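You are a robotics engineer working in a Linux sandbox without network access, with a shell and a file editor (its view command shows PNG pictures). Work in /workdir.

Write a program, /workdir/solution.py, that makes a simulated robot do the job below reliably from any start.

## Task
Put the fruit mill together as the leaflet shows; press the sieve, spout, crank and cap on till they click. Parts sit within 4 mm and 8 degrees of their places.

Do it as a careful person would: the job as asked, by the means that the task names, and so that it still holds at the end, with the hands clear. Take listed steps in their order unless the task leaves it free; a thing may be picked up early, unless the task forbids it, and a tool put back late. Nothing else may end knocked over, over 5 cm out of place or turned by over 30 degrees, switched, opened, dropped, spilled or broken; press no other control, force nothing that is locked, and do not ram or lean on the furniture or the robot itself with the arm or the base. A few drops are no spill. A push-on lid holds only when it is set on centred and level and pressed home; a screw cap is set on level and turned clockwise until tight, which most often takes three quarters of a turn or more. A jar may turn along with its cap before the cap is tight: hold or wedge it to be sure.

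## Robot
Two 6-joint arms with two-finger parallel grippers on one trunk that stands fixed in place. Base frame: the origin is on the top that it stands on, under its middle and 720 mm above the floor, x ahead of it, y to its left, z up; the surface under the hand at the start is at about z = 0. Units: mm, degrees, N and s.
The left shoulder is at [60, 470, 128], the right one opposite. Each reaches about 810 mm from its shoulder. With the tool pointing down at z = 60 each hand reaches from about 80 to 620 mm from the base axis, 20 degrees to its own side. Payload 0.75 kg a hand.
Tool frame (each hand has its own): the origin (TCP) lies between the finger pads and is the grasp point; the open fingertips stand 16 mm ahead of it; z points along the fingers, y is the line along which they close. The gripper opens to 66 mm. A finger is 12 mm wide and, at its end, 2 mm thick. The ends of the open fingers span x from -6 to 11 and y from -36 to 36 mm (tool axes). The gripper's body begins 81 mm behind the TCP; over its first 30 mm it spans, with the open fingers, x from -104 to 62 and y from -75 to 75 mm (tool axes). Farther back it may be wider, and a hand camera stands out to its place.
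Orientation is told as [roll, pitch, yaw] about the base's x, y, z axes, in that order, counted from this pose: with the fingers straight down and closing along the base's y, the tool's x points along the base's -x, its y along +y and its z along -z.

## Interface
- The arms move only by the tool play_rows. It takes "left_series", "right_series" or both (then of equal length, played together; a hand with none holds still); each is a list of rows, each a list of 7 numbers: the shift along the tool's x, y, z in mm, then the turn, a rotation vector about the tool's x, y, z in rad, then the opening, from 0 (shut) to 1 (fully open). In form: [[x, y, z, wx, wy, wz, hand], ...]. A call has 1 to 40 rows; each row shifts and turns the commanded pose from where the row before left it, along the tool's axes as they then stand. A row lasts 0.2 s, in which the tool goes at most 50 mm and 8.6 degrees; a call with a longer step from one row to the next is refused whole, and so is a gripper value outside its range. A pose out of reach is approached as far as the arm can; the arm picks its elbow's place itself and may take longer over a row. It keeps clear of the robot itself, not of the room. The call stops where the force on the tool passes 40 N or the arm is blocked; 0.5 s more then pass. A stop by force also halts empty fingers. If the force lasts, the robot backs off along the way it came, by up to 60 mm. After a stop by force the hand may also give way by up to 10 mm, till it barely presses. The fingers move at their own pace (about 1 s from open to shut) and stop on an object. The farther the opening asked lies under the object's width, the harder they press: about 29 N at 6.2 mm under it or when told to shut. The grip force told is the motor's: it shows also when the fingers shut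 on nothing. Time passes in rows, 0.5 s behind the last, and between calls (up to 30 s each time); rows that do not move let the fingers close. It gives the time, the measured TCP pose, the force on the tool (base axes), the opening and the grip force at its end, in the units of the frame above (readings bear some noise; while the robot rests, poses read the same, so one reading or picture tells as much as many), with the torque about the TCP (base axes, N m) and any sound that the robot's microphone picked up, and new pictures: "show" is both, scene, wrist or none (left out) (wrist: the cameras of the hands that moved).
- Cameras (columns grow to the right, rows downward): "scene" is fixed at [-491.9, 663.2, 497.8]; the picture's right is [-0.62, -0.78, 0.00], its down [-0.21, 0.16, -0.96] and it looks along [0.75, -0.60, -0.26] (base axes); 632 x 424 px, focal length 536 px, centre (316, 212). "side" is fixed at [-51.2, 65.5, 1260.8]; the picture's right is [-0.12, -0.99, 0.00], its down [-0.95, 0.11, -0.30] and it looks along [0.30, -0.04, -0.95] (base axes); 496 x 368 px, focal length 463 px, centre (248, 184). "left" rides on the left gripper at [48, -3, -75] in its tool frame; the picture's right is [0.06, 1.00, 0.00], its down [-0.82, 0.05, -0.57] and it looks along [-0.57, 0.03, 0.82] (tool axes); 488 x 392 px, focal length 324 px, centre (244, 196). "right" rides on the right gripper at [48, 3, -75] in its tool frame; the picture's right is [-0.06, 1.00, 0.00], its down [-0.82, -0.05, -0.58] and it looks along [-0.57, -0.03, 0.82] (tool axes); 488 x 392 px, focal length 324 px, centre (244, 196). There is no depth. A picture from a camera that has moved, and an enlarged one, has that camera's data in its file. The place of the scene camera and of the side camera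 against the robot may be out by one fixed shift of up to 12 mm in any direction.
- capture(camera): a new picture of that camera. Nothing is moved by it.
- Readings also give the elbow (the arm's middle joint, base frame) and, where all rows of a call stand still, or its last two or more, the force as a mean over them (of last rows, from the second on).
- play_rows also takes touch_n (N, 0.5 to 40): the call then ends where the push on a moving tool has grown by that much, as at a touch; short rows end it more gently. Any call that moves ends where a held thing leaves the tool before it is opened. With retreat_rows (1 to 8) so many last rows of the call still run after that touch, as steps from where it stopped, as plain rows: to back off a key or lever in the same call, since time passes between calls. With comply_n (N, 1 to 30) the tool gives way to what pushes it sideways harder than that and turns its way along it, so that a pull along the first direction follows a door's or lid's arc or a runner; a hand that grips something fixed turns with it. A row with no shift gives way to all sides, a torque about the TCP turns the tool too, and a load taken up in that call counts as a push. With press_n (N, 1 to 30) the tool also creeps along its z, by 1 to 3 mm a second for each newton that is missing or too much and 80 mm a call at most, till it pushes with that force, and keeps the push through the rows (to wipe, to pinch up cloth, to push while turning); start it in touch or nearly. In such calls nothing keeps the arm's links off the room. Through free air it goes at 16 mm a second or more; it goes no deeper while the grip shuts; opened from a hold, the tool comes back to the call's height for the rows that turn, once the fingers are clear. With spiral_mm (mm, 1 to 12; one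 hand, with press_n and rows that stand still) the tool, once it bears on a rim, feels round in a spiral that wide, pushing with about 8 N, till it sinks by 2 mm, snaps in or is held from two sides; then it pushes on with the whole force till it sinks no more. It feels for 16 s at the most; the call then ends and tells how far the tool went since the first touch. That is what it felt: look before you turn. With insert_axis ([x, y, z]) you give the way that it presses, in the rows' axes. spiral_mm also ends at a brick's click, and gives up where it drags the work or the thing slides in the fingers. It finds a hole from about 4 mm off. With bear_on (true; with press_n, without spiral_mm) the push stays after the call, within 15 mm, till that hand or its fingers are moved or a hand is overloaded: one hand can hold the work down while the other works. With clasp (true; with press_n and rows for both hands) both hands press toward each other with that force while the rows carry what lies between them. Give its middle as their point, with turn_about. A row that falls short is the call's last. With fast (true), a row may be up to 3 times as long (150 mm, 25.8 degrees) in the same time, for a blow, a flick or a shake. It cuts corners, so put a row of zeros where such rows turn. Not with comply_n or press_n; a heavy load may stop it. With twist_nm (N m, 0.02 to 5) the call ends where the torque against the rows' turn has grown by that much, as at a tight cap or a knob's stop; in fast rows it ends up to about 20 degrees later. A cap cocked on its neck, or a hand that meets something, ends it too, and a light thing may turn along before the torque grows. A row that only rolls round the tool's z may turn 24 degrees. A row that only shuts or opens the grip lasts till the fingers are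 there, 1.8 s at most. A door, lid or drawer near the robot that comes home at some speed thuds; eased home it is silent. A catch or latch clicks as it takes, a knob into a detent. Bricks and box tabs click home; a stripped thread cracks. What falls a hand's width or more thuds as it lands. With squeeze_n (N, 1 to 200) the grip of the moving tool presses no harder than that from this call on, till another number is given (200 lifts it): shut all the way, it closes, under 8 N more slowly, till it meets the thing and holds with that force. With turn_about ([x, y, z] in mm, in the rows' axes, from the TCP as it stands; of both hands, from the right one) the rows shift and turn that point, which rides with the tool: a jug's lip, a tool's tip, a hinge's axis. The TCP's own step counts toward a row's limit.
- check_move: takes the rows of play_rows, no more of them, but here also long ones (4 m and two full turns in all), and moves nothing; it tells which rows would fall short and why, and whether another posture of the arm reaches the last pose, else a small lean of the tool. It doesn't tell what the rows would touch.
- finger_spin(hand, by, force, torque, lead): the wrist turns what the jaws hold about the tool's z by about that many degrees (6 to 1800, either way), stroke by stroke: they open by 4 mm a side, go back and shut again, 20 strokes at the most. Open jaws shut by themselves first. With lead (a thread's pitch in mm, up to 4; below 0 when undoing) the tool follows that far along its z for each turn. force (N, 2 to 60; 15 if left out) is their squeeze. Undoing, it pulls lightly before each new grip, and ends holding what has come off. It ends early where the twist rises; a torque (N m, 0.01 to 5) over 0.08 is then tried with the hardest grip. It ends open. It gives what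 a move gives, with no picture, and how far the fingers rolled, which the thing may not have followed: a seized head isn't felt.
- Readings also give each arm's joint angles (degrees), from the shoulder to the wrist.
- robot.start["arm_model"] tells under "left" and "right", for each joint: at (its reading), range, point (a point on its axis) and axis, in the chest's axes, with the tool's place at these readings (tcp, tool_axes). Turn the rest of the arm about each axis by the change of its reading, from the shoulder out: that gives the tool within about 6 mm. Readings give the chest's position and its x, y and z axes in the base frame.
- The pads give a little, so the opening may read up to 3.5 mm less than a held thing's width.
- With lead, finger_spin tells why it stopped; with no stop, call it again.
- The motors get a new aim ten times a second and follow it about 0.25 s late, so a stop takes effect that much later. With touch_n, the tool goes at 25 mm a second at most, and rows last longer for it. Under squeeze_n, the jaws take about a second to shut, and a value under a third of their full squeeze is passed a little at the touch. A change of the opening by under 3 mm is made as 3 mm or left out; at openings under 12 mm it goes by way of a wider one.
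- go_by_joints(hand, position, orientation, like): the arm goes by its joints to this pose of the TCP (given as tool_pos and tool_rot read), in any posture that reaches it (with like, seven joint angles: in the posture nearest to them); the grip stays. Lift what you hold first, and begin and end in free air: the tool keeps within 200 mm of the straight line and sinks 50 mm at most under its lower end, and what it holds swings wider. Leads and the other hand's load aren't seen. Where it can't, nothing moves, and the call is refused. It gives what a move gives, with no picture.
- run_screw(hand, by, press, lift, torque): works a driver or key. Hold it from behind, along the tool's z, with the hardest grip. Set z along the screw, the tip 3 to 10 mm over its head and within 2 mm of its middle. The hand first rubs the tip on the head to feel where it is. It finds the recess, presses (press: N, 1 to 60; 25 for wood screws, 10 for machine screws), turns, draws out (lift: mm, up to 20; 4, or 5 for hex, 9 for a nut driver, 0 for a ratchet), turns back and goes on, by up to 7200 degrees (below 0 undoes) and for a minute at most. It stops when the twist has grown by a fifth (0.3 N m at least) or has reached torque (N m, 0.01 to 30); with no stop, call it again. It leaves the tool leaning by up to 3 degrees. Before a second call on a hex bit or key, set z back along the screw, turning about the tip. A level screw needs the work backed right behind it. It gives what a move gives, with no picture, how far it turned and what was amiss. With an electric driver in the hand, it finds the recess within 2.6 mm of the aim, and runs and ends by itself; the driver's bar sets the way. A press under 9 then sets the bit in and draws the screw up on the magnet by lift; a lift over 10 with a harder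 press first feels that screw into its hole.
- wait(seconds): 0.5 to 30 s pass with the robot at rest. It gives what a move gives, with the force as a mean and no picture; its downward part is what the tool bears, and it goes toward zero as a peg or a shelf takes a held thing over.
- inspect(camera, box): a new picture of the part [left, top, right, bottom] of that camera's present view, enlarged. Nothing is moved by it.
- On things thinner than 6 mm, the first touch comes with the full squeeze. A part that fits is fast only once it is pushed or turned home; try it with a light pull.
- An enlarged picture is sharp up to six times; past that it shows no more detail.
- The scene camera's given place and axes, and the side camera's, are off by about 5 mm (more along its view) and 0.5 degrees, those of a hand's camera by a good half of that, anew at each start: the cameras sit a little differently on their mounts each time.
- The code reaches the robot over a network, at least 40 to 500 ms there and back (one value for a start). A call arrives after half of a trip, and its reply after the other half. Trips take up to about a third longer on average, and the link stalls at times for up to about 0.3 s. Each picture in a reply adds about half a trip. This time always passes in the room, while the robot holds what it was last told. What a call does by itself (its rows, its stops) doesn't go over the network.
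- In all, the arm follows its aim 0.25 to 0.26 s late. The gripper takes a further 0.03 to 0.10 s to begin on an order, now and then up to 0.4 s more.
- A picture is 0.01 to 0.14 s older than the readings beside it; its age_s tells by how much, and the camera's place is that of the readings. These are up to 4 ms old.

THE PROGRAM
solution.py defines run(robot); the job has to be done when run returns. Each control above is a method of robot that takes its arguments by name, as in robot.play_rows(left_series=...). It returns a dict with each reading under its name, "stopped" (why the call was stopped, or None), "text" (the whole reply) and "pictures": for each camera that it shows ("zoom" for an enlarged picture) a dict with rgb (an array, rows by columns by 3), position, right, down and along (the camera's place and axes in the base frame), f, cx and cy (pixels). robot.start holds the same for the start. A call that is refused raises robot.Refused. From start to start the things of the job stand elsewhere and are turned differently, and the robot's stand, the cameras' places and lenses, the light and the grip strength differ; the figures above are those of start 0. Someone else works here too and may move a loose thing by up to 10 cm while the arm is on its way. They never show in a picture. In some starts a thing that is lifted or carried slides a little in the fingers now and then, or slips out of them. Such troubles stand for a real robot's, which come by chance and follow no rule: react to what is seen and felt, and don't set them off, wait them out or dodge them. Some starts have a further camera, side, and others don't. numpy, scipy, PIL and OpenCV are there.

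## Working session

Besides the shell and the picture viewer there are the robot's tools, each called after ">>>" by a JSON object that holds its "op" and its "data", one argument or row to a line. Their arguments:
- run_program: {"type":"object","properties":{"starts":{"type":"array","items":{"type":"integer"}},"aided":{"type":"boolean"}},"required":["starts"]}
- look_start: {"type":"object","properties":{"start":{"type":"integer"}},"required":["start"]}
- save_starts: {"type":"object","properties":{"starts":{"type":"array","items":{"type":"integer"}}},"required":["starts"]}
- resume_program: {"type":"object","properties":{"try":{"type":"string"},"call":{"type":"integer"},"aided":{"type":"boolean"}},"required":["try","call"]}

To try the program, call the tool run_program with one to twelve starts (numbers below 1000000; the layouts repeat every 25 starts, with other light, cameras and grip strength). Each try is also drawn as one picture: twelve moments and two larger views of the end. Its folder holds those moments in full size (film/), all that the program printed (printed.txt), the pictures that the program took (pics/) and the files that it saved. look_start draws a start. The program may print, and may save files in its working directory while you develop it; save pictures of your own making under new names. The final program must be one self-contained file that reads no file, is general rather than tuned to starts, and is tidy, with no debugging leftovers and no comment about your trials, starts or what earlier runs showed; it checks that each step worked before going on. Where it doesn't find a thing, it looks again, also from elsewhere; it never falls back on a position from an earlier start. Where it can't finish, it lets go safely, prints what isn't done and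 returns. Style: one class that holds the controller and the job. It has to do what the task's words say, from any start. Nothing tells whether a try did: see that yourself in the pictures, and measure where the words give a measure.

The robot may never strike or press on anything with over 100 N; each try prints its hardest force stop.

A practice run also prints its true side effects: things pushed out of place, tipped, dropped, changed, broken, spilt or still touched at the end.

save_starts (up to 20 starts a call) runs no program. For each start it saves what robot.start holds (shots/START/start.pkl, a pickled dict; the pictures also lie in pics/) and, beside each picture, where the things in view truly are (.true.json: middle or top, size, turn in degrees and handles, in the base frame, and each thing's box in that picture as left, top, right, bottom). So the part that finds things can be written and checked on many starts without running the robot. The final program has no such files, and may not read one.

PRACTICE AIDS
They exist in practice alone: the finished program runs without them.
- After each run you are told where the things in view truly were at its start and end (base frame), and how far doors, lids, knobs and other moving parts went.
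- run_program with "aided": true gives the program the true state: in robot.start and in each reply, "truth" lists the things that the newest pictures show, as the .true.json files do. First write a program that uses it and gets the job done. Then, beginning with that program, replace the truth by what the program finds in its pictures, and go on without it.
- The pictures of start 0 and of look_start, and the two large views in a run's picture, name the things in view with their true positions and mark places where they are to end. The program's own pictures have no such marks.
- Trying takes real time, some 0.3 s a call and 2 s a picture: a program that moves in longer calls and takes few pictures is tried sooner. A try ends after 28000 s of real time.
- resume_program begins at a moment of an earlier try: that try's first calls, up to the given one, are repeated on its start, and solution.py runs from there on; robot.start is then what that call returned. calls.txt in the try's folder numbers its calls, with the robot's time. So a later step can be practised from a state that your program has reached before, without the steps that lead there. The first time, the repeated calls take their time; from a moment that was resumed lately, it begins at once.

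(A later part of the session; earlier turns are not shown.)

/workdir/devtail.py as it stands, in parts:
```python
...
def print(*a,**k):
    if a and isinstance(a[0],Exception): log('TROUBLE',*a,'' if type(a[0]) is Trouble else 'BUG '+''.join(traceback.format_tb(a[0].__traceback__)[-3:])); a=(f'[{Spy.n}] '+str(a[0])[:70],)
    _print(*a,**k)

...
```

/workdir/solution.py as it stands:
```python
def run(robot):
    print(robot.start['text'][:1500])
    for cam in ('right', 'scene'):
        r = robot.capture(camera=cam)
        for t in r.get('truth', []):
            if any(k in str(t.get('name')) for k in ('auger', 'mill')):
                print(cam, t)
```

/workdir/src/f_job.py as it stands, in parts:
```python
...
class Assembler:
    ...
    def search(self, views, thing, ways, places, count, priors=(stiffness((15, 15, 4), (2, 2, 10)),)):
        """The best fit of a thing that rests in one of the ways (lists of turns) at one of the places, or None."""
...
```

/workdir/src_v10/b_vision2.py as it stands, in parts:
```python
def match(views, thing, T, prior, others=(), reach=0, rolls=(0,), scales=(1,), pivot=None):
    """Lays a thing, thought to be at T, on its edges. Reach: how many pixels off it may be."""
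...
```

```bash
cd /workdir && ls runs/078_start292; ls *.py | tr '\n' ' '; cat build.py; sed -n 300,345p src/g_job.py; sed -n 100,112p src/c_things.py; sed -n 60,110p src/e_plans.py
```

```text
calls.txt
ck_auger.pkl
ck_bowl.pkl
ck_cap.pkl
ck_collar.pkl
ck_crank.pkl
ck_cup.pkl
ck_hopper.pkl
ck_pusher.pkl
ck_seal.pkl
ck_sieve.pkl
ck_spout.pkl
ck_survey.pkl
film
film.png
log.txt
o_0046_bowl.jpg
o_0048_bowl.jpg
o_0051_bowl.jpg
o_0053_bowl.jpg
o_0055_bowl.jpg
o_0055_mill.jpg
o_0057_bowl.jpg
o_0057_mill.jpg
o_0063_bowl.jpg
o_0063_mill.jpg
o_0067_bowl.jpg
o_0067_mill.jpg
o_0069_mill.jpg
o_0071_bowl.jpg
o_0071_mill.jpg
o_0074_cup.jpg
o_0076_cup.jpg
o_0084_cup.jpg
o_0086_cup.jpg
o_0088_cup.jpg
o_0088_mill.jpg
o_0090_cup.jpg
o_0090_mill.jpg
o_0095_cup.jpg
o_0095_mill.jpg
o_0099_cup.jpg
o_0099_mill.jpg
o_0101_mill.jpg
o_0103_cup.jpg
o_0103_mill.jpg
o_0106_auger.jpg
o_0106_loaded.jpg
o_0109_auger.jpg
o_0109_loaded.jpg
o_0116_auger.jpg
o_0118_auger.jpg
o_0120_auger.jpg
o_0120_mill.jpg
o_0123_auger.jpg
o_0123_mill.jpg
o_0128_auger.jpg
o_0128_mill.jpg
o_0134_auger.jpg
o_0134_mill.jpg
o_0137_auger.jpg
o_0137_mill.jpg
o_0142_auger.jpg
o_0142_mill.jpg
o_0145_loaded.jpg
o_0145_seal.jpg
o_0149_loaded.jpg
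o_0149_seal.jpg
o_0161_mill.jpg
o_0164_mill.jpg
o_0164_seal.jpg
o_0169_mill.jpg
o_0169_seal.jpg
o_0174_mill.jpg
o_0174_seal.jpg
o_0177_loaded.jpg
o_0177_sieve.jpg
o_0181_loaded.jpg
o_0181_sieve.jpg
o_0186_sieve.jpg
o_0188_sieve.jpg
o_0190_mill.jpg
o_0190_sieve.jpg
o_0193_mill.jpg
o_0193_sieve.jpg
o_0199_mill.jpg
o_0199_sieve.jpg
o_0215_mill.jpg
o_0215_sieve.jpg
o_0218_loaded.jpg
o_0218_spout.jpg
o_0220_loaded.jpg
o_0220_spout.jpg
o_0224_spout.jpg
o_0226_spout.jpg
o_0228_mill.jpg
o_0228_sieve.jpg
o_0228_spout.jpg
o_0231_mill.jpg
o_0231_sieve.jpg
o_0231_spout.jpg
o_0235_mill.jpg
o_0235_sieve.jpg
o_0235_spout.jpg
o_0248_mill.jpg
o_0248_spout.jpg
o_0252_collar.jpg
o_0252_loaded.jpg
o_0254_collar.jpg
o_0254_loaded.jpg
o_0258_collar.jpg
o_0260_collar.jpg
o_0262_auger.jpg
o_0262_collar.jpg
o_0262_mill.jpg
o_0264_auger.jpg
o_0264_collar.jpg
o_0264_mill.jpg
o_0270_auger.jpg
o_0270_collar.jpg
o_0270_mill.jpg
o_0275_collar.jpg
o_0275_mill.jpg
o_0279_crank.jpg
o_0279_loaded.jpg
o_0289_crank.jpg
o_0289_loaded.jpg
o_0300_crank.jpg
o_0302_crank.jpg
o_0304_auger.jpg
o_0304_crank.jpg
o_0304_mill.jpg
o_0306_auger.jpg
o_0306_crank.jpg
o_0306_mill.jpg
o_0312_auger.jpg
o_0312_crank.jpg
o_0312_mill.jpg
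o_0330_crank.jpg
o_0330_mill.jpg
o_0334_cap.jpg
o_0334_loaded.jpg
o_0340_cap.jpg
o_0340_loaded.jpg
o_0343_cap.jpg
o_0345_cap.jpg
o_0347_auger.jpg
o_0347_cap.jpg
o_0347_mill.jpg
o_0349_auger.jpg
o_0349_cap.jpg
o_0349_mill.jpg
o_0354_auger.jpg
o_0354_cap.jpg
o_0354_mill.jpg
o_0367_cap.jpg
o_0367_mill.jpg
o_0371_hopper.jpg
o_0373_hopper.jpg
o_0376_hopper.jpg
o_0378_hopper.jpg
o_0381_hopper.jpg
o_0381_mill.jpg
o_0384_hopper.jpg
o_0384_mill.jpg
o_0389_hopper.jpg
o_0389_mill.jpg
o_0394_hopper.jpg
o_0394_mill.jpg
o_0397_pusher.jpg
o_0400_pusher.jpg
o_0403_pusher.jpg
o_0405_pusher.jpg
o_0408_hopper.jpg
o_0408_mill.jpg
o_0408_pusher.jpg
o_0410_hopper.jpg
o_0410_mill.jpg
o_0410_pusher.jpg
o_0416_hopper.jpg
o_0416_mill.jpg
o_0416_pusher.jpg
o_0421_mill.jpg
o_0421_pusher.jpg
o_0423_mill.jpg
o_0425_mill.jpg
o_0427_mill.jpg
o_0430_auger.jpg
o_0430_bowl.jpg
o_0430_cap.jpg
o_0430_collar.jpg
o_0430_crank.jpg
o_0430_cup.jpg
o_0430_hopper.jpg
o_0430_mill.jpg
o_0430_pusher.jpg
o_0430_rack.jpg
o_0430_seal.jpg
o_0430_sieve.jpg
o_0430_spout.jpg
o_0434_crank.jpg
o_0434_mill.jpg
pics
printed.txt
rec.pkl
solution.py
start.pkl
build.py calib.py dev.py devtail.py e1.py e2.py e3.py ed.py exp2_base.py exp_base.py final_054.py final_076.py final_077.py geo_all.py geo_loose.py geo_mill.py geo_rack.py kin.py mkexp.py mont.py off.py p1.py p2.py p3.py p4.py p5.py p6.py p7.py p8.py p9.py plot_sweeps.py probe.py raw.py raw2.py replay.py scan.py sm.py solution.py st1.py st2.py t1.py t10.py t11.py t12.py t13.py t14.py t15.py t16.py t17.py t18.py t19.py t2.py t20.py t21.py t22.py t23.py t24.py t25.py t26.py t27.py t28.py t3.py t30.py t31.py t32.py t33.py t34.py t4.py t40.py t41.py t42.py t43.py t44.py t45.py t46.py t47.py t48.py t49.py t5.py t50.py t51.py t52.py t53.py t54.py t55.py t56.py t57.py t58.py t59.py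 t6.py t61.py t62.py t7.py t8.py t9.py tab.py tri.py x1.py x10.py x11.py x12.py x13.py x14.py x15.py x16.py x17.py x18.py x19.py x2.py x20.py x21.py x3.py x4.py x5.py x6.py x7.py x8.py x9.py import sys,glob
src=''.join(open(f).read() for f in sorted(glob.glob('/workdir/src/[a-y]_*.py')))
if len(sys.argv)>1: src+=open('/workdir/devtail.py').read()+open(sys.argv[1]).read()
else: src+=open('/workdir/src/z_run.py').read()
compile(src,'solution.py','exec')
open('/workdir/solution.py','w').write(src)
            self.leave(arm, 'was not taken properly')

    def leave(self, arm, why):
        """Opens the fingers on a part that rests on something."""
        part, arm.load = arm.load, None
        self.set_grip(arm, opened(arm.grasp, 6), squeeze_n=200)
        self.lose(part, tool_pose(arm) @ arm.grip, why)

    def check_load(self, arm, view, reach=0):
        """Makes sure that something is in the fingers; tells whether the view shows how the part lies there."""
        tool, part, grasp = tool_pose(arm, view.q), arm.load, arm.grasp
        reach = 36 if grasp.soft else reach
        felt = arm.gap > max(0.6, 0.3 * grasp.width)
        if felt and grasp.soft and arm.gap < grasp.width - 5:
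            return True
        if felt or grasp.width < 5:
            pivot, prior = apply(tool, grasp.contact), stiffness((3, 0.6, 3), (2, 8, 2), tool[:3, :3])
            fits = []
            for turn in (0, 0, 12, -12, 25, -25, 40, -40, 60, -60)[:1 if grasp.soft else None]:
                T = nudge(np.r_[0, 0, 0, np.radians(turn) * tool[:3, 1]], pivot) @ tool @ arm.grip
                found = match([view], part, T, prior, self.screens(), 24 if fits else reach, pivot=pivot)
                shown = self.shows(view, part, found) or felt and not grasp.soft and found.score > 0.4
                fits.append((shown * (found.score - 0.09 * bool(fits)), found.T))
                if fits[0][0] > 0.22:
                    break
            score, T = max(fits, key=lambda fit: fit[0])
            if score > 0.15:
                arm.grip = inverse(tool) @ T
                return True
        if not felt:
            arm.load = None
            self.lose(part, tool @ arm.grip, 'is not in the fingers')
        return False

    def fetch(self, part):
        plan = self.next_move(part)
        self.take(plan)
        arm, low = plan.arm, tool_pose(plan.arm)
        refuge, arm.refuge = arm.refuge, None
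        self.line(arm, shifted(low, LIFT * EZ))
        if not self.check_load(arm, self.look(arm), 12) and not plan.grasp.soft:
            self.line(arm, low)
            arm.refuge = refuge
            self.leave(arm, 'does not lie well in the fingers')
        plan.part.searches = 0

    turn, r = 2 * np.pi * (z - 11.4) / 12.09, np.interp(z, (70.9, 137.5), (14.85, 4.7))
    shaft = [(0, -49.2), (3.9, -49.2, 0), (4.9, -48.2), (4.9, 0), (16.7, 0)]
    return [
        make_thing('bowl', [lathe([(0, 0), (28.7, 0, 0.5), (31.4, 9.7, 0), (40.8, 30, 0), (42, 48.4), (38.7, 48.4),
                                   (38.3, 30, 0), (27.1, 9.7, 0), (27.1, 4.2, 0.5), (0, 4.2)])],
                   dict(blue=np.vstack([band(22, [6]), band(36, [42])])), place=upright(88.1, BOARD)),
        make_thing('cup', [lathe([(0, 0), (20.8, 0, 0.5), (26, 51.1), (22.7, 51.1), (19.4, 2.8, 0.5), (0, 2.8)])],
                   dict(yellow=band(18, (6, 45))), place=upright(165.2, BOARD)),
        make_thing('auger', [lathe(shaft + [(16.7, 5.1), (12.6, 5.1, 0), (12.6, 74.2, 0), (5, 137.5), (0, 137.5)]),
                             cord(np.c_[r * np.cos(turn), r * np.sin(turn), z], 2.0, 0.6)],
                   dict(white=band(7, (5, 40, 75, 110), 3)), place=on_axis(-17.5), cradle=in_rack(-46.1, -127.5),
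                   shell=[lathe(shaft + [(16.7, 72), (6, 137.5), (0, 137.5)])]),
        make_thing('seal', [sleeve(27.8, 24.3, 0, 5.9)], dict(rust=band(26, [3], 14)), place=on_axis(34.9),
                 patience=2, keyed=False, clicks=False, reversible=False, standing=False)
    progress = dict(bias=np.zeros(3), clicked=False, last=None, steps=0, setbacks=0, searches=0, relaid=0, pushes=0,
                    presses=0)
    return {**usual, **progress, **rest, 'sense': sense, 'gates': gates, 'base': base, 'grasps': grasps}


def make_methods():
    slants, steep, inverted = (30, 40, 20, 50, 10), (90, 70, 110, 50, 130), (-50, -35, -65)
    across = soft_grasps(round_grasps(-1, 0, 3, 55.6, slants, [4]) + round_grasps(-1, 0, 5.4, 55.6, (50, 60), [4], 5))
    leans = (0, -15, 15, -30, 30)

    def knob_grasps(z, tilts, angles, depth=7):
        grasps = turned_grasps(round_grasps(1, 0, z, 21.6, tilts, [depth]), angles)
        return [Bag(**{**vars(g), 'T': shifted(g.T, KNOB)}) for g in grasps]

    return dict(
        bowl=method(-1, [4], 'mill', round_grasps(-1, 40.1, 39.5, 3.2, steep, [9]), run=20, aside=28, standing=True,
                    patience=5),
        cup=method(-1, [4], 'mill', round_grasps(-1, 0, 40, 49.8, (90, 70, 50, 30), [8])
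                   + round_grasps(-1, 23.6, 42, 3.2, steep, [9], 3), standing=True, patience=5,
                   rescues=round_grasps(-1, 0, 30, 47.7, [0], [8]) + round_grasps(-1, 0, 14, 44.5, inverted, [8])),
        auger=method(-1, [118.7, 69.5, 43.0], 'mill', round_grasps(-1, 0, 82, 29, slants, [8]), beyond=3.5,
                     leeway=(3, 7), rescues=round_grasps(-1, 0, 45, 31, (0, -25), [8])),
        seal=method(-1, [17.1], 'mill', across, holds=across + face_grasps((26, 0, 3), -EX, 5.9, [0], 2, 8),
                    rescues=round_grasps(-1, 26, 4, 3.5, steep, [2.5], 12), run=105, leeway=(3, 11), vivid=0.4, play=22,
                    reversible=True),
        sieve=method(-1, [10.8], 'mill', round_grasps(-1, 0, 25, 39.8, slants, [8, 5]), clicks=True, run=100,
                     rescues=round_grasps(-1, 0, 25, 39.8, (-10, -35, -50), [8])),
        spout=method(-1, [12.4], 'sieve', round_grasps(-1, 0, 12, 31.2, slants, [6, 4]), clicks=True, bias=0.7 * EZ,
                     rescues=round_grasps(-1, 0, 12, 31.2, (-10, -35, -50), [6])),
        collar=method(1, [38.5], 'auger', round_grasps(1, 0, 5, 23.4, slants + (0, -10), [5, 3.5, 2.5, 1.5]),
                      rescues=narrow_grasps(face_grasps((8, 0, 6.1), -EX, 12.2, [0], 4)
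                                            + round_grasps(1, 0, 6, 23.4, (0, 90), [3])),
                      leeway=(3, 4), reversible=True),
        crank=method(1, [26.3], 'auger',
                     face_grasps((23, 0, 4), EY, 6, leans, 5, 1.5) + face_grasps((23, 0, 4), -EY, 6, leans, 5, 1.5),
                     holds=turned_grasps(round_grasps(1, 0, 6, 22, slants, [5, 2.5]), (180, 160, 200, 140, 220)),
                     rescues=knob_grasps(-30, (45, 0, -45, 25), (90, -90))
                     + narrow_grasps([g for z in (-42, -28, -14) for g in knob_grasps(z, (0, 45, 80), (90, -90), 4)]
                                     + turned_grasps(round_grasps(1, 0, 7, 22, (0, 45, -45), [4]), (90, -90, 180)))
                     + turned_grasps(round_grasps(1, 0, 12, 22, (-45, -60), [3]), (90, -90)),
                     nudges=knob_grasps(-39, (35, 45, 25, 55, 15), (180, 165, 195, 150, 210)), clicks=True, keyed=True),
        cap=method(1, [12.2], 'auger', round_grasps(1, 0, 8, 21.2, (15, 25, 5, 35, -5, -15, 50), [5, 3.5, 2.5]),
                   clicks=True, rescues=round_grasps(1, 0, 11, 21.2, inverted, [5, 3.5])
                   + narrow_grasps(face_grasps((7, 0, 8.9), -EX, 17.8, [0], 4)
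                                   + round_grasps(1, 0, 9, 21.2, (0, 90, -90), [3]))),
        hopper=method(-1, [20.4], 'mill', round_grasps(-1, 45.4, 67, 3.6, steep, [7.5]), leeway=(4, 5),
                      rescues=round_grasps(-1, 0, 11, 30.8, (-20, -35, -50, -5, 10), [6])),
        pusher=method(-1, [21.5], 'hopper', round_grasps(-1, 0, 88, 24.6, (90, 70, 50, 30, 40), [6]), run=93,
                      leeway=(7, 7), rescues=round_grasps(-1, 0, 60, 14.4, (0, 20, 45, -20, -45), [6])))
```

```bash
cd /workdir && sed -n '/auger/,/seal/p' runs/078_start292/log.txt | cut -c1-220 | head -70; cat devtail.py
```

```text
[103] auger: right cost 6.9 g0.0 w29 d8.0 pick z[-0.4  0.5 -0.8] x[-0.2 -0.9 -0.4] put z[ 0.   0.5 -0.9] x[-0.  -0.9 -0.5]
[104]   grip 47.0 -> 46.9 0.1
[106]   match loaded 0.41 562 [ 7.2 -0.5 -1.6] [ 0.2 -0.1 -0.9]
[106]   match auger 0.39 330 [ 0.1 -0.1  0.1] [-0.4 -0.7  0.2]
[106]   tint auger 1.0
[108]   approach 1.7/1.0 0.5/0.3
[109]   match loaded 0.39 494 [ 0.2 -0.4  0.3] [ 0.1 -0.  -0. ]
[109]   match auger 0.36 288 [ 0.1 -0.2  0.1] [-0.2 -0.3  0. ]
[109]   tint auger 1.0
[114]   approach 0.8/-0.7 2.3/0.6 1.1/0.4 1.9/-0.5 0.5/0.4
[115]   grip 0 -> 30.6 33.4
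[116]   match auger 0.34 227 [ 0.2 -0.6  0.2] [-0.1 -0.1  0.1]
[116]   tint auger 1.0
[118]   match auger 0.34 239 [-0.1  0.1  0. ] [ 0.9  0.  -0.5]
[118]   tint auger 1.0
[118] PUT auger final
[120]   match auger 0.31 239 [ 0.1  0.4 -0.9] [0.2 0.  0.1]
[120]   tint auger 1.0
[120]   match mill 0.4 513 [ 1.3 -0.9  1. ] [-0.   0.  -0.2]
[120]   to go 140.4
[122]   approach 1.9/0.0 0.3/1.0
[123]   match auger 0.33 241 [ 0.  -0.1 -0.1] [0. 0. 0.]
[123]   tint auger 1.0
[123]   match mill 0.39 487 [ 1.1 -1.2  0.7] [-0.3  0.1 -0.2]
[123]   to go 127.4
[126]   approach 1.0/-0.4 0.7/-0.4 0.2/0.6
[128]   match auger 0.34 239 [0.  0.  0.1] [-0.3  0.  -0.1]
[128]   tint auger 1.0
[128]   match mill 0.39 473 [ 1.1 -1.3  0.8] [-0.3  0.1 -0.2]
[128]   to go 112.5
[128] engaged 118.7 at [112.5  -0.    0. ] rot [ 0.3 -0.4  0.5] aim [-2.1  2.9  5.5] F [ 2. -6. -1.] gap 30.3
[132]   approach 0.5/2.2 1.9/-1.9 1.3/-1.0 0.8/-0.3
[134]   match auger 0.35 211 [-0.  -0.6  0.2] [-1.1 -0.  -0.1]
[134]   tint auger 1.0
[134]   match mill 0.41 440 [ 1.1 -1.   0.4] [-0.4  0.1 -0.1]
[134]   to go 62.3
[134] engaged 69.5 at [62.3 -0.   0. ] rot [ 0.4 -1.1  0.2] aim [-0.7  0.5  5.3] F [ 4. -6. -2.] gap 30.3
[135]   approach 0.5/0.2
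[137]   match auger 0.3 153 [-0.   2.5  1. ] [-0.1 -0.  -0.3]
[137]   tint auger 1.0
[137]   match mill 0.4 394 [ 0.9 -1.5  0.7] [-0.3 -0.  -0.2]
[137]   to go 31.7
[137] engaged 43.0 at [31.7 -0.   0. ] rot [ 0.2  0.1 -0.1] aim [-1.   1.2  6.1] F [ 4. -5. -1.] gap 29.6
[138] seated at [ 2.7 -1.4  0.3] rot [0.5 1.2 0.7] aim [-7.2  1.   6.1] F [ 16. -10.   6.] gap 29.6
[139]   grip 36.0 -> 35.4 0.1
[141]   grip 66.0 -> 65.6 0.0
[142]   match mill 0.45 605 [ 0.9 -0.9  0.4] [-0.  -0.  -0.3]
[142]   match auger 0.3 131 [ 0.1  1.6 -0.3] [-0.6 -0.2 -0.4]
[142]   tint auger 1.0
[142] SITS auger True [-0.3  1.5  0.8] False
[142] checkpoint auger
[142] seal: right cost 7.8 g0.0 w55.6 d4.0 pick z[ 0.1  0.5 -0.9] x[ 0.1 -0.9 -0.5] put z[ 0.   0.5 -0.9] x[-0.  -0.9 -0.5]
[262]   match auger 0.37 56 [-0.3  0.1 -0.3] [-0.   0.  -0.1]
[262]   to go 63.2
[263]   approach 0.8/-0.4
[264]   match collar 0.49 96 [ 0.  -0.1 -0.1] [ 0.2 -0.  -0.2]
[264]   tint collar 0.69
[264]   match mill 0.44 563 [1.1 1.4 1. ] [-0.5  0.1  0.1]
[264]   match auger 0.0 0 [ 0.  0. -0.] [0. 0. 0.]
[264]   to go 44.7
[268]   approach 0.8/0.2 1.0/0.1 1.1/-0.2 1.3/-0.3
[270]   match collar 0.53 86 [-0.   0.1  0. ] [-0.4  0.   0.2]
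[270]   tint collar 0.69
[270]   match mill 0.42 562 [1.1 0.  0.8] [-0.   0.2  0.1]
[270]   match auger 0.21 24 [-0.2  0.3 -0.4] [ 0.  -0.  -0.1]
[270]   to go 34.3
[270] engaged 38.5 at [-34.3  -0.    0. ] rot [-0.3 -0.6  0.5] aim [4.3 0.5 9.7] F [-11.  -7.  -2.] gap 22.1
[271] seated at [-0.6  0.3 -0.5] rot [ 0.   0.5 -0.1] aim [ 6.2 -0.  11.6] F [-19.  -8.  -1.] gap 22.1
[272]   grip 30.4 -> 30.3 0.0
[274]   grip 66.0 -> 66.0 0.1

import pickle,traceback,os,time
np.set_printoptions(precision=2,suppress=True,linewidth=200)
LOG=open('log.txt','w')
def log(*a): print(f'[{Spy.n}]',*a,file=LOG,flush=True)
class Spy:
    n=0; rec=[]; truth={}
    def __init__(s,r): s._r=r; s.start=r.start if 'scene' in r.start.get('pictures',{}) and 'arm_model' in r.start and 'left' in r.start['pictures'] else pickle.load(open('/workdir/shots/4/start.pkl','rb')); s.Refused=r.Refused; s.see(r.start)
    def see(s,r):
        for t in r.get('truth') or []: Spy.truth[t['name']]=t
    def __getattr__(s,k):
        def f(**kw):
            r=getattr(s._r,k)(**kw); Spy.n+=1; s.see(r)
            Spy.rec.append((Spy.n,k,{a:b for a,b in kw.items() if 'series' not in a},{a:b for a,b in r.items() if a not in('pictures','truth')}))
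            extra=[l for l in r['text'].split('\n') if not l.startswith(('time:','left_','right_','chest')) and 'joints allow' not in l and 'stops so far' not in l]
            if k not in('capture','check_move') and (r['stopped'] or extra): log('REPLY',r['stopped'],' | '.join(extra)[:400])
            return r
        return f
def checkpoint(job,tag):
    pickle.dump((Spy.n,{k:v for k,v in vars(job).items() if k!='robot' and not callable(v)}),open(f'ck_{tag}.pkl','wb')); log('checkpoint',tag)
def restore(job,path):
    Spy.n,d=pickle.load(open(path,'rb'))
    fresh={p.name:vars(p) for p in job.parts}
    mill=vars(job.mill); vars(job).update(d); job.mill.solids=job.mill.shell=mill['solids']
    for p in job.parts: vars(p).update({k:v for k,v in fresh[p.name].items() if k not in('T','done','clicked','last','presses','relaid') or k not in vars(p)})
    for t in (job.mill,job.rack): t.middle=t.middle
    job.sounds=[]; job.margin=MARGINS[0]; job.table=job.table if job.table is not None else ConvexHull(np.vstack([apply(t.T,t.corners) for t in job.things.values() if t.T is not None]+[a.shoulder for a in job.arms.values()])[:,:2]).equations; job.survey=lambda a: None
    for a in job.arms.values():
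        if a.load is not None: a.load=job.things[a.load.name]
        vars(a).setdefault('shunned',[]); vars(a).setdefault('adrift',False); a.base=([lathe(BASE_GUARD)],pose(a.shoulder*(1,1,0)))
    job.fence_off()
def draw(view,edges,tag,scale=2):
    im=np.ascontiguousarray(cv2.resize(view.rgb,None,fx=scale,fy=scale,interpolation=cv2.INTER_CUBIC))
    for e in edges:
        if len(e.P):
            for (u,v),s in zip((project(view,e.P)[0]+0.5)*scale-0.5,backing(view,e)):
                cv2.circle(im,(int(round(u*8)),int(round(v*8))),8,(0,255,0) if s>0.25 else (255,0,255),-1,cv2.LINE_AA,3)
    cv2.imwrite(f'o_{Spy.n:04d}_{tag}.jpg',im[...,::-1])
_match=match
def match(views,thing,T,prior,others=(),*a,**k):
    f=_match(views,thing,T,prior,others,*a,**k)
    if not hasattr(thing,'name'): thing.name='loaded'
    if DRAW and views:
        d=nudge_between(T,f.T,f.pivot)
        log('  match',thing.name,round(f.score,2),f.points,d[:3].round(1),np.degrees(d[3:]).round(1))
        draw(views[0],[visible_edges(views[0],[(thing.solids,f.T)],others)],thing.name)
    return f
DRAW=False
def run(robot):
    pickle.dump(robot.start,open('start.pkl','wb')); spy=Spy(robot); job=Assembler(spy); t0=time.time()
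    try: main(job)
    except Exception: tb=traceback.format_exc(); log(tb); print(tb[-120:])
    pickle.dump(Spy.rec,open('rec.pkl','wb')); print('calls',Spy.n,'real',round(time.time()-t0))
_approach=Assembler.approach; _arrive=Assembler.arrive; MISS=[]
def arrive(self,arm,path,gain=1.0):
    _arrive(self,arm,path,gain); MISS.append(self.offset(arm,path[-1]))
def approach(self,arm,T,way,*a,**k):
    MISS.clear(); r=_approach(self,arm,T,way,*a,**k)
    log('  approach',' '.join(f'{norm(m-way*(m@way)):.1f}/{m@way:.1f}' for m in MISS)); return r
Assembler.approach=approach; Assembler.arrive=arrive
_grip=Assembler.set_grip
def set_grip(self,arm,gap,**o):
    _grip(self,arm,gap,**o); log('  grip',round(gap,1),'->',arm.gap,self.reply[arm.side+'_gripper_force'])
Assembler.set_grip=set_grip
def describe(job,part,p):
    if p is None: return f'{part.name}: no plan'
    part=p.part; G=p.put if p.pick is None else part.T@p.pick
    return f'{part.name}: {p.arm.side} cost {p.cost:.1f} g{p.grasp.cost:.1f} w{p.grasp.width} d{16-p.grasp.contact[2]:.1f} pick z{G[:3,2].round(1)} x{G[:3,0].round(1)} put z{p.put[:3,2].round(1)} x{p.put[:3,0].round(1)}'+('' if p.berth.final else f' STATION {p.berth.T[:3,3].round()} z{p.berth.T[:3,2].round(1)}')
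def where(job,arm,S,tag=''):
    """error of the held part's lead in the mill frame"""
    R=job.mill.T[:3,:3]; T=tool_pose(arm); p=arm.load
    e=(apply(T@arm.grip,p.lead)-apply(S@arm.grip,p.lead))@R; a=np.degrees(rotvec(T[:3,:3]@S[:3,:3].T))@R
    c=chain(arm.shoulder,joints_for(arm.shoulder,arm.aim)+arm.error[:6])[0]
    log(tag,'at',e.round(1),'rot',a.round(1),'aim',((c[:3,3]-T[:3,3])@R).round(1),'F',(arm.force@R).round(0),'gap',arm.gap)

def snap(job,arm,tag):
    v=job.look(arm); cv2.imwrite(f's_{Spy.n:04d}_{tag}.jpg',v.rgb[::-1,::-1,::-1]); return v

def wrap(name,before=None,after=None):
    f=getattr(Assembler,name)
    def g(self,*a,**k):
        if before: before(self,*a,**k)
        r=f(self,*a,**k)
        if after: after(self,r,*a,**k)
        return r
    setattr(Assembler,name,g)
EVENTS=[]
wrap('take',lambda j,p: log(describe(j,p.part,p)))
wrap('engage',None,lambda j,S,p,S0,gate: where(j,p.arm,S,f'engaged {gate}'))
wrap('aim',None,lambda j,S,p,reach: log('  to go',round(j.to_go(p,S),1)))
def _pre(j,*a): j.n0=len(Spy.rec)
wrap('press',_pre,lambda j,r,arm,S,way,F: (log('press',' '.join('%.0f%s'%(-np.dot(x[3][arm.side+'_ft_force'],way),'!'*('snap' in x[3]['text'])+'POP'*('pop' in x[3]['text'])) for x in Spy.rec[j.n0-1:]),'side',Spy.rec[-2][3][arm.side+'_ft_force']@j.mill.T[:3,1:3],'drag',round(drag(arm,S,way))),where(j,arm,S,'after')))
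wrap('insert',None,lambda j,r,p,S: where(j,p.arm,S,'seated'))
wrap('sits',None,lambda j,r,part: j.misfit(part)[1]<20 and log('SITS',part.name,r,np.round(j.misfit(part),1),part.clicked))
wrap('find_again',lambda j,p: log('FIND AGAIN',p.name,p.last),lambda j,r,p: log('FOUND',p.name,apply(p.T,p.middle).round(),p.T[:3,2].round(2)))
wrap('advance',None,lambda j,r,part: part.done and checkpoint(j,part.name))
wrap('survey',None,lambda j,r,a: checkpoint(j,'survey'))
wrap('recover',lambda j: checkpoint(j,f'trouble{Spy.n}'))
wrap('restate',lambda j,a: log('RESTATE',np.degrees(a.lag).round(1),a.adrift),lambda j,r,a: log('  restated',np.degrees(joints_for(a.shoulder,a.aim)-a.q).round(1)))
wrap('put',lambda j,p: log('PUT',p.part.name,'final' if p.berth.final else p.berth.T[:3,3].round()))
_print=print
def print(*a,**k):
    if a and isinstance(a[0],Exception): log('TROUBLE',*a,'' if type(a[0]) is Trouble else 'BUG '+''.join(traceback.format_tb(a[0].__traceback__)[-3:])); a=(f'[{Spy.n}] '+str(a[0])[:70],)
    _print(*a,**k)

_shows=Assembler.shows
def shows(self,view,part,found):
    r=_shows(self,view,part,found); log('  tint',part.name,round(float(tinted(view,part,found.T,self.screens(part.name))),2)); return r
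Assembler.shows=shows
```

```bash
cd /workdir && cat > t70.py <<'E'
import glob,re,collections
H=collections.defaultdict(collections.Counter); worst=[]
for f in sorted(glob.glob('runs/0[5-7]*/log.txt')):
    part=None; n=0
    for l in open(f):
        m=re.search(r'\] PUT (\w+) final',l)
        if m: part=m.group(1); n=-2
        m=re.match(r'\[\d+\] (\w+): (right|left) cost',l)
        if m: part=m.group(1); n=-1
        if 'to go' in l: n+=1
        m=re.search(r'engaged ([\d.]+)',l)
        if m:
            H[part,round(float(m.group(1)))][n]+=1
            if n>=4: worst.append((f.split('/')[1],part,m.group(1)[:5],n))
            n=0
        if 'does not go on' in l: worst.append((f.split('/')[1],part,'FAIL',n))
for k in sorted(H,key=str): print(k,sorted(H[k].items()))
print(worst)
E
python3 t70.py; grep -c "passed its limit" runs/0[5-7]*/log.txt | grep -v ":0"
```

```text
('auger', 119) [(1, 95), (2, 1)]
('auger', 41) [(2, 1)]
('auger', 43) [(1, 51), (2, 8), (3, 1)]
('auger', 49) [(1, 35), (9, 1)]
('auger', 70) [(1, 72), (2, 24)]
('bowl', 4) [(1, 103), (3, 1)]
('cap', 12) [(1, 84), (2, 4), (3, 1), (4, 2), (5, 1)]
('collar', 38) [(1, 91), (2, 1)]
('crank', 26) [(1, 68), (2, 14), (3, 5), (5, 3), (8, 1)]
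('cup', 4) [(1, 99)]
('hopper', 20) [(1, 83), (2, 8), (3, 1)]
('pusher', 22) [(1, 75), (2, 3), (4, 1), (9, 1)]
('pusher', 68) [(1, 13)]
('seal', 17) [(1, 93), (2, 2)]
('sieve', 11) [(1, 94), (2, 1)]
('spout', 12) [(1, 51), (2, 17), (3, 4), (4, 1), (5, 14), (7, 3), (10, 1), (18, 1)]
[('053_start159', 'spout', '12.4', 5), ('053_start178', 'spout', '12.4', 7), ('055_start202', 'spout', '12.4', 5), ('057_start210', 'pusher', '21.5', 4), ('057_start211', 'spout', '12.4', 5), ('057_start214', 'spout', '12.4', 7), ('057_start215', 'spout', '12.4', 5), ('057_start215', 'pusher', '21.5', 9), ('057_start216', 'spout', '12.4', 5), ('058_start222', 'spout', '12.4', 5), ('060_start224', 'auger', '49.2', 9), ('060_start244', 'spout', '12.4', 7), ('060_start246', 'spout', '12.4', 5), ('060_start247', 'spout', '12.4', 5), ('061_start225', 'spout', '12.4', 5), ('061_start227', 'spout', '12.4', 5), ('061_start228', 'crank', '26.3', 8), ('064_start236', 'spout', '12.4', 4), ('065_start239', 'spout', '12.4', 5), ('065_start240', 'crank', '26.3', 5), ('066_start248', 'spout', '12.4', 5), ('066_start251', 'spout', '12.4', 5), ('068_start255', 'cap', '12.2', 5), ('069_start258', 'spout', '12.4', 5), ('071_start264', 'spout', '12.4', 10), ('071_start266', 'spout', '12.4', 18), ('071_start285', 'cap', '12.2', 4), ('073_start271', 'cap', '12.2', 4), ('073_start272', 'crank', '26.3', 5), ('074_start276', 'crank', '26.3', 5)]
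runs/065_start243/log.txt:7
runs/071_start265/log.txt:1
```

```bash
cd /workdir && sed -n '/PUT auger final/,/checkpoint auger/p' runs/060_start224/log.txt | grep -v tint | cut -c1-170 | sed -n 14,75p; echo ------; grep -n -B3 -A1 "passed its limit" runs/065_start243/log.txt | grep -v tint | cut -c1-150 | head -30; echo -----; sed -n '/PUT spout final/,/checkpoint spout/p' runs/071_start266/log.txt | grep "to go\|engaged\|match spout\|match sieve" | cut -c1-120 | awk '{printf "%s | ", $0; if (NR%3==0) print ""}'
```

```text
[132]   approach 4.0/4.4 3.6/-3.4 0.8/-2.4 1.8/-1.9
[134]   match auger 0.26 210 [ 0.  -0.1 -0.3] [0.9 0.  0.3]
[134]   match mill 0.39 395 [ 0.8 -2.5  0.7] [-0.2 -0.1 -0.2]
[134]   to go 61.4
[134] engaged 69.5 at [61.4 -0.   0. ] rot [0.  1.2 0.4] aim [-1.5  2.9  5.1] F [ 4. -5. -2.] gap 29.1
[136]   approach 0.8/-0.3 0.4/0.3
[138]   match auger 0.27 183 [ 0.1  0.1 -1. ] [-2.1 -0.  -0.1]
[138]   match mill 0.34 391 [ 1.  -3.2  0.9] [ 0.4 -0.1 -0.3]
[138]   to go 46.7
[139]   approach 0.6/-0.2
[141]   match auger 0.21 162 [0.  0.7 1.6] [ 0.1 -0.   0.5]
[141]   match auger 0.21 162 [0.  0.7 1.6] [ 0.1 -0.   0.5]
[141]   match auger 0.23 173 [-0.7  3.7  5.7] [5.1 0.6 0. ]
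[141]   match auger 0.17 194 [ 0.4 -4.7 -3.7] [-6.7 -0.3  0.1]
[141]   match auger 0.19 137 [0.1 2.3 5.5] [ 3.4 -0.3 -0.2]
[141]   match auger 0.09 340 [-0.2  1.1  0.5] [ 0.1  0.3 -0.3]
[141]   match auger 0.1 105 [ 0.   0.3 -1. ] [ 1.  -1.7 -2.1]
[141]   match auger 0.08 355 [-0.1 -2.9 -4. ] [-2.9 -0.3  0.8]
[141]   match auger 0.1 219 [ 0.4 -0.2  3.7] [ 3.5 -0.9 -0. ]
[141]   match auger 0.06 277 [-0.2 -0.   0. ] [-0.5 -2.1  1.4]
[141]   match mill 0.35 365 [ 1.2 -3.1  1.1] [ 0.4 -0.2 -0.3]
[141]   to go 45.8
[145]   approach 1.8/-0.4 1.1/0.2 1.0/-0.6 1.3/1.0
[147]   match auger 0.2 175 [ 0.  -0.1 -1.2] [0.2 0.  0.4]
[147]   match auger 0.2 175 [ 0.  -0.1 -1.2] [0.2 0.  0.4]
[147]   match auger 0.21 205 [-0.2  1.2  5.3] [3.9 0.1 0.2]
[147]   match auger 0.16 252 [-0.2 -1.2 -3.1] [-2.   0.2  0.2]
[147]   match auger 0.15 121 [-0.2  0.2  4.9] [ 2.8 -0.3 -0.9]
[147]   match auger 0.12 344 [-0.2  1.5  0.3] [ 1.7  0.2 -0.1]
[147]   match auger 0.09 114 [-0.2  0.1 -1.4] [-0.4 -2.1 -2.7]
[147]   match auger 0.08 354 [-0.1 -3.3 -5. ] [-3.8 -0.3  0.8]
[147]   match auger 0.1 217 [ 0.6 -2.   1.7] [ 2.7 -1.6 -0.5]
[147]   match auger 0.07 319 [-0.4 -3.2 -5.5] [-6.5 -0.1  0.5]
[147]   match mill 0.37 384 [ 1.1 -3.5  0.9] [ 0.4 -0.2 -0.3]
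[147]   to go 45.9
[148]   approach 0.5/-0.2
[150]   match auger 0.19 177 [-0.  0. -0.] [0.  0.  0.2]
[150]   match auger 0.19 177 [-0.  0. -0.] [0.  0.  0.2]
[150]   match auger 0.2 199 [-0.2  2.6  6. ] [5.  0.1 0.5]
[150]   match auger 0.19 202 [ 0.3 -5.2 -5. ] [-5.3 -0.1  0.2]
[150]   match auger 0.19 160 [-0.1  3.   6.3] [ 4.3 -0.  -0. ]
[150]   match auger 0.1 336 [-0.2  0.7  1.3] [ 0.1 -0.5  1.5]
[150]   match auger 0.09 111 [-0.2  0.8 -0.2] [-0.3 -2.  -2.6]
[150]   match auger 0.11 347 [-0.  -2.8 -3.9] [-7.8 -0.7  1.6]
[150]   match auger 0.09 216 [ 0.8 -2.1  2.5] [ 3.  -2.1 -0.3]
[150]   match auger 0.06 282 [-0.2 -4.2 -4.1] [-0.7 -1.3  1.2]
[150]   match mill 0.36 386 [ 1.1 -3.2  1. ] [ 0.4 -0.2 -0.3]
[150]   to go 46.1
[152]   approach 0.9/1.0 0.6/-0.2
[154]   match auger 0.2 169 [0.2 0.1 0.2] [-1.6 -0.1  0.5]
[154]   match auger 0.19 171 [0.2 0.2 0.2] [-1.4 -0.1  0.5]
[154]   match auger 0.23 206 [-0.4  2.8  5. ] [ 4.6  0.2 -0.7]
[154]   match auger 0.18 204 [ 0.6 -4.9 -4.5] [-6.4 -0.4  0.4]
[154]   match auger 0.2 159 [0.1 2.8 6.5] [ 4.5 -0.3 -0.4]
[154]   match auger 0.1 338 [-0.   1.4  1.7] [ 0.3  0.1 -0.1]
[154]   match auger 0.09 108 [-0.2  0.4 -0.5] [ 1.5 -0.9 -1.5]
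[154]   match auger 0.08 355 [ 0.  -2.2 -3.3] [-4.2 -0.6  1. ]
[154]   match auger 0.08 216 [-0.   1.9  2.3] [ 2.9 -2.4 -1.5]
[154]   match auger 0.08 270 [-0.2 -2.3 -4.1] [1.5 0.  0.2]
[154]   match mill 0.35 384 [ 1.  -3.5  0.7] [ 0.4 -0.2 -0.3]
[154]   to go 45.8
[158]   approach 1.5/-0.1 1.1/-1.0 0.7/-0.4 0.8/0.2
------
52-[81]   match mill 0.47 99 [-0.8  1.6 -0.6] [-0.1 -0.   0.1]
53-[81]   to go 9.5
54-[85]   approach 2.7/3.1 2.3/2.5 2.3/2.5 2.2/2.4
55:[86] REPLY stopped in row 5 (right hand): the force on the tool passed its limit at 50 N (the readings are from after the stop); the commanded pose
56-[87]   match bowl 0.36 105 [ 0.  -0.3 -0.3] [-0.1 -0.3 -0.1]
--
58-[87]   match mill 0.56 61 [-1.1  0.4  0.2] [ 0.  -0.   0.1]
59-[87]   to go 8.9
60-[91]   approach 1.5/2.1 1.7/2.1 1.7/2.0 2.0/2.0
61:[92] REPLY stopped in row 4 (right hand): the force on the tool passed its limit at 48 N (the readings are from after the stop); the commanded pose
62-[93]   match bowl 0.36 101 [ 0.1  0.  -0.1] [ 0.3  0.3 -0.1]
--
64-[93]   match mill 0.58 63 [-1.   0.3  0.4] [-0.  0.  0.]
65-[93]   to go 8.8
66-[97]   approach 2.8/1.0 0.8/0.6 0.7/0.6 0.7/0.0
67:[98] REPLY stopped in row 6 (right hand): the force on the tool passed its limit at 42 N (the readings are from after the stop); the commanded pose
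68-[99]   match bowl 0.36 102 [-0.3 -0.4 -0.6] [-0.8 -0.7  0.1]
70-[99]   match mill 0.56 59 [-1.2  0.5 -0. ] [-0.  -0.   0.1]
71-[99]   to go 6.8
72:[101] REPLY stopped in row 10 (right hand): the force on the tool passed its limit at 42 N (the readings are from after the stop); the commanded po
73:[101] TROUBLE the right arm was stopped: stopped in row 10 (right hand): the force on the tool passed its limit at 42 N (the readings are from afte
74-[101] checkpoint trouble101
--
78-[104] PUT bowl final
79-[104] RESTATE [ 1.   1.   0.2  1.4 -1.1 -1.3] True
80-[105]   restated [ 0.   0.2  0.1  0.  -0.   0.1]
81:[106] REPLY stopped in row 20 (right hand): the force on the tool passed its limit at 47 N (the readings are from after the stop); the commanded po
82:[106] TROUBLE the right arm was stopped: stopped in row 20 (right hand): the force on the tool passed its limit at 47 N (the readings are from afte
83-[106] checkpoint trouble106
-----
[239]   match spout 0.53 155 [-0.1 -0.4  0.3] [ 0.1 -0.   0.2] | [239]   match sieve 0.43 252 [-0.3 -0.3 -1.1] [-0.   0.  -0.3] | [239]   to go 37.3 | 
[241]   match spout 0.53 155 [-0.  0.  0.] [0.2 0.  0.1] | [241]   match sieve 0.46 236 [-0.4 -0.1 -1. ] [ 0.  -0.  -0.4] | [241]   to go 21.3 | 
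[245]   match spout 0.49 155 [ 0.   0.  -0.1] [-0.2 -0.  -0.1] | [245]   match sieve 0.48 227 [-0.4 -0.1 -1. ] [-0.  -0.  -0.3] | [245]   to go 14.4 | 
[248]   match spout 0.49 155 [ 0.  0. -0.] [ 0.1  0.  -0. ] | [248]   match sieve 0.48 224 [-0.4 -0.1 -1. ] [-0.  -0.  -0.3] | [248]   to go 14.2 | 
[253]   match spout 0.5 154 [-0.  -0.1  0.1] [0.4 0.  0.1] | [253]   match sieve 0.48 228 [-0.4 -0.3 -1.1] [-0.  -0.  -0.4] | [253]   to go 14.4 | 
[256]   match spout 0.5 154 [-0.1  0.   0.2] [ 0.5 -0.   0.2] | [256]   match sieve 0.5 229 [-0.4 -0.3 -1. ] [-0.   0.  -0.3] | [256]   to go 14.5 | 
[259]   match spout 0.51 154 [ 0.1 -0.  -0.2] [ 0.2  0.  -0.2] | [259]   match sieve 0.48 234 [-0.4 -0.3 -1.2] [ 0.   0.  -0.3] | [259]   to go 14.1 | 
[262]   match spout 0.49 154 [-0.   0.1  0.1] [0.4 0.  0.2] | [262]   match sieve 0.46 244 [-0.3 -0.3 -1. ] [ 0.1  0.  -0.3] | [262]   to go 14.4 | 
[265]   match spout 0.5 154 [ 0.   0.1 -0.2] [ 0.1  0.  -0.1] | [265]   match sieve 0.49 237 [-0.3 -0.2 -1. ] [-0.  -0.  -0.3] | [265]   to go 14.2 | 
[268]   match spout 0.51 155 [ 0.  -0.1  0.1] [1.  0.  0.1] | [268]   match sieve 0.48 230 [-0.4 -0.3 -1.1] [ 0.1  0.  -0.3] | [268]   to go 14.2 | 
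[274]   match spout 0.5 155 [0.  0.1 0. ] [0.3 0.  0.1] | [274]   match sieve 0.49 255 [-0.3 -0.3 -1. ] [ 0.   0.  -0.3] | [274]   to go 14.2 | 
[280]   match spout 0.5 153 [-0. -0.  0.] [0.5 0.  0.1] | [280]   match sieve 0.51 233 [-0.3  0.1 -0.8] [ 0.1  0.  -0.4] | [280]   to go 12.5 | 
[283]   match spout 0.5 152 [-0.   0.   0.1] [ 0.2 -0.   0.2] | [283]   match sieve 0.48 243 [-0.3 -0.  -0.8] [ 0.1  0.  -0.3] | [283]   to go 13.8 | 
[288]   match spout 0.53 153 [ 0.   0.1 -0.2] [-0.1  0.  -0.1] | [288]   match sieve 0.51 246 [-0.3 -0.4 -1. ] [ 0.   0.  -0.3] | [288]   to go 14.2 | 
[293]   match spout 0.5 152 [-0.  -0.1  0.2] [0.5 0.  0. ] | [293]   match sieve 0.49 231 [-0.3 -0.  -0.9] [ 0.1  0.  -0.3] | [293]   to go 13.0 | 
[296]   match spout 0.52 152 [-0.   0.1  0. ] [0.2 0.  0.1] | [296]   match sieve 0.51 249 [-0.3 -0.5 -1.1] [ 0.1  0.  -0.3] | [296]   to go 14.9 | 
[299]   match spout 0.5 153 [ 0.1  0.1 -0.1] [ 0.2  0.  -0.2] | [299]   match sieve 0.5 239 [-0.2 -0.  -0.9] [ 0.1  0.  -0.3] | [299]   to go 12.9 | 
[305]   match spout 0.51 152 [-0.1 -0.1  0.1] [ 0.1 -0.   0.1] | [305]   match sieve 0.49 226 [-0.2  0.  -0.8] [ 0.  -0.  -0.4] | [305]   to go 13.4 | 
[310]   match spout 0.49 152 [ 0.  -0.   0.1] [ 0.1  0.  -0.1] | [310]   match sieve 0.5 257 [-0.2 -0.1 -0.7] [ 0.   0.  -0.3] | [310]   to go 13.8 | 
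[313]   match spout 0.53 153 [ 0.  -0.2  0.2] [ 0.1  0.  -0.1] | [313]   match sieve 0.51 220 [-0.3 -0.1 -0.8] [ 0.1  0.  -0.3] | [313]   to go 8.4 | 
[313] engaged 12.4 at [ 8.4 -0.   0. ] rot [ 0.2 -0.   0.5] aim [-3.1  4.   3.8] F [ 3. -7.  0.] gap 30.0 | [327]   match spout 0.46 161 [ 1.1  0.4 -0.6] [-0.2 -5.4 -0.3] | 
```

```bash
cd /workdir && cat > probe.py <<'E'
def run(robot):
    s = robot.start
    print({k: s[k] for k in ('right_tool_pos', 'right_tool_rot', 'right_ft_force', 'right_finger_gap', 'stopped')})
    r = robot.capture(camera='scene')
    for t in r.get('truth', []):
        if 'auger' in str(t.get('name')):
            print(t)
E
cp probe.py solution.py
```

```text
(no output)
```

>>> {"op": "resume_program", "data": {
  "try": "077_start292",
  "call": 184,
  "aided": true
}}

```text
start 292: the program ran to its end; ended at 487 s after 1 calls; force stops 0; side effects: mill auger is still touched; picture: runs/081_start292/film.png
truly, at the start (base frame, mm): pulp bowl middle [130.0, -162.0, 24.0], turned -88.0 degrees; peel cup middle [429.0, -174.0, 26.0], turned -80.0 degrees; auger middle [131.0, 75.0, 40.0], turned -94.0 degrees; mill seal middle [299.0, 155.0, 40.0], turned -11.0 degrees; brass collar middle [286.0, 100.0, 40.0], turned -122.0 degrees; hopper middle [139.0, -325.0, 37.0], turned 135.0 degrees; pusher middle [430.0, -365.0, 49.0], turned -12.0 degrees; cone sieve middle [210.0, 128.0, 40.0], turned 90.0 degrees; peel spout middle [213.0, 27.0, 40.0], turned 90.0 degrees; crank middle [341.0, 27.0, 41.0], turned 2.0 degrees; crank cap middle [365.0, 112.0, 40.0], turned 96.0 degrees; drying rack middle [259.0, 79.0, 17.0], turned -88.0 degrees; spindle middle [285.0, 257.0, 65.0], turned -90.0 degrees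; leaflet middle [584.0, -160.0, 133.0], turned -90.0 degrees; hopper holder middle [375.0, -455.0, 11.0], turned -90.0 degrees; wing nut middle [200.0, 254.0, 19.0], turned -90.0 degrees
truly, at the end (base frame, mm): pulp bowl middle [306.0, -215.0, 32.0], turned -66.0 degrees; peel cup middle [306.0, -291.0, 34.0], turned -23.0 degrees; auger middle [305.0, -281.0, 107.0], turned 174.0 degrees; mill seal middle [299.0, 155.0, 41.0], turned -178.0 degrees; brass collar middle [286.0, 100.0, 40.0], turned 63.0 degrees; hopper middle [139.0, -325.0, 37.0], turned 135.0 degrees; pusher middle [430.0, -365.0, 49.0], turned -12.0 degrees; cone sieve middle [210.0, 128.0, 40.0], turned 92.0 degrees; peel spout middle [213.0, 27.0, 40.0], turned 92.0 degrees; crank middle [341.0, 27.0, 41.0], turned 2.0 degrees; crank cap middle [365.0, 112.0, 40.0], turned -88.0 degrees; hopper holder middle [375.0, -455.0, 11.0], turned -90.0 degrees; leaflet middle [584.0, -160.0, 133.0], turned -90.0 degrees; spindle middle [285.0, 257.0, 65.0], turned -90.0 degrees; drain disc middle [280.0, 372.0, 13.0], turned -90.0 degrees; press handle middle [365.0, 362.0, 17.0], turned -90.0 degrees
{'right_tool_pos': [306.7, -321.2, 120.1], 'right_tool_rot': [-0.3, -30.7, 88.8], 'right_ft_force': [-4.3, -0.9, -1.8], 'right_finger_gap': 29.9, 'stopped': None}
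{'name': 'auger', 'centre': [305.0, -281.0, 107.0], 'size': [32.0, 32.0, 188.0], 'yaw': 174.0, 'tilt': 94, 'foot_top_z': [78.0, 136.0]}
```

>>> {"op": "resume_program", "data": {
  "try": "077_start292",
  "call": 197,
  "aided": true
}}

```text
start 292: the program ran to its end; ended at 518 s after 1 calls; force stops 0; side effects: mill auger is still touched; picture: runs/082_start292/film.png
truly, at the start (base frame, mm): pulp bowl middle [130.0, -162.0, 24.0], turned -88.0 degrees; peel cup middle [429.0, -174.0, 26.0], turned -80.0 degrees; auger middle [131.0, 75.0, 40.0], turned -94.0 degrees; mill seal middle [299.0, 155.0, 40.0], turned -11.0 degrees; brass collar middle [286.0, 100.0, 40.0], turned -122.0 degrees; hopper middle [139.0, -325.0, 37.0], turned 135.0 degrees; pusher middle [430.0, -365.0, 49.0], turned -12.0 degrees; cone sieve middle [210.0, 128.0, 40.0], turned 90.0 degrees; peel spout middle [213.0, 27.0, 40.0], turned 90.0 degrees; crank middle [341.0, 27.0, 41.0], turned 2.0 degrees; crank cap middle [365.0, 112.0, 40.0], turned 96.0 degrees; drying rack middle [259.0, 79.0, 17.0], turned -88.0 degrees; spindle middle [285.0, 257.0, 65.0], turned -90.0 degrees; leaflet middle [584.0, -160.0, 133.0], turned -90.0 degrees; hopper holder middle [375.0, -455.0, 11.0], turned -90.0 degrees; wing nut middle [200.0, 254.0, 19.0], turned -90.0 degrees
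truly, at the end (base frame, mm): pulp bowl middle [306.0, -215.0, 32.0], turned -66.0 degrees; peel cup middle [306.0, -291.0, 34.0], turned -23.0 degrees; auger middle [306.0, -199.0, 107.0], turned 174.0 degrees; mill seal middle [299.0, 155.0, 41.0], turned -178.0 degrees; brass collar middle [286.0, 100.0, 40.0], turned 63.0 degrees; hopper middle [139.0, -325.0, 37.0], turned 135.0 degrees; pusher middle [430.0, -365.0, 49.0], turned -12.0 degrees; cone sieve middle [210.0, 128.0, 40.0], turned 92.0 degrees; peel spout middle [213.0, 27.0, 40.0], turned 92.0 degrees; crank middle [341.0, 27.0, 41.0], turned 2.0 degrees; crank cap middle [365.0, 112.0, 40.0], turned -88.0 degrees; hopper holder middle [375.0, -455.0, 11.0], turned -90.0 degrees; leaflet middle [584.0, -160.0, 133.0], turned -90.0 degrees; spindle middle [285.0, 257.0, 65.0], turned -90.0 degrees; drain disc middle [280.0, 372.0, 13.0], turned -90.0 degrees; drying rack middle [259.0, 79.0, 17.0], turned -88.0 degrees
{'right_tool_pos': [307.5, -238.4, 120.7], 'right_tool_rot': [-0.5, -30.2, 89.4], 'right_ft_force': [-7.9, -20.0, 3.5], 'right_finger_gap': 29.9, 'stopped': None}
{'name': 'auger', 'centre': [306.0, -199.0, 107.0], 'size': [32.0, 32.0, 188.0], 'yaw': 174.0, 'tilt': 94, 'foot_top_z': [78.0, 137.0]}
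```

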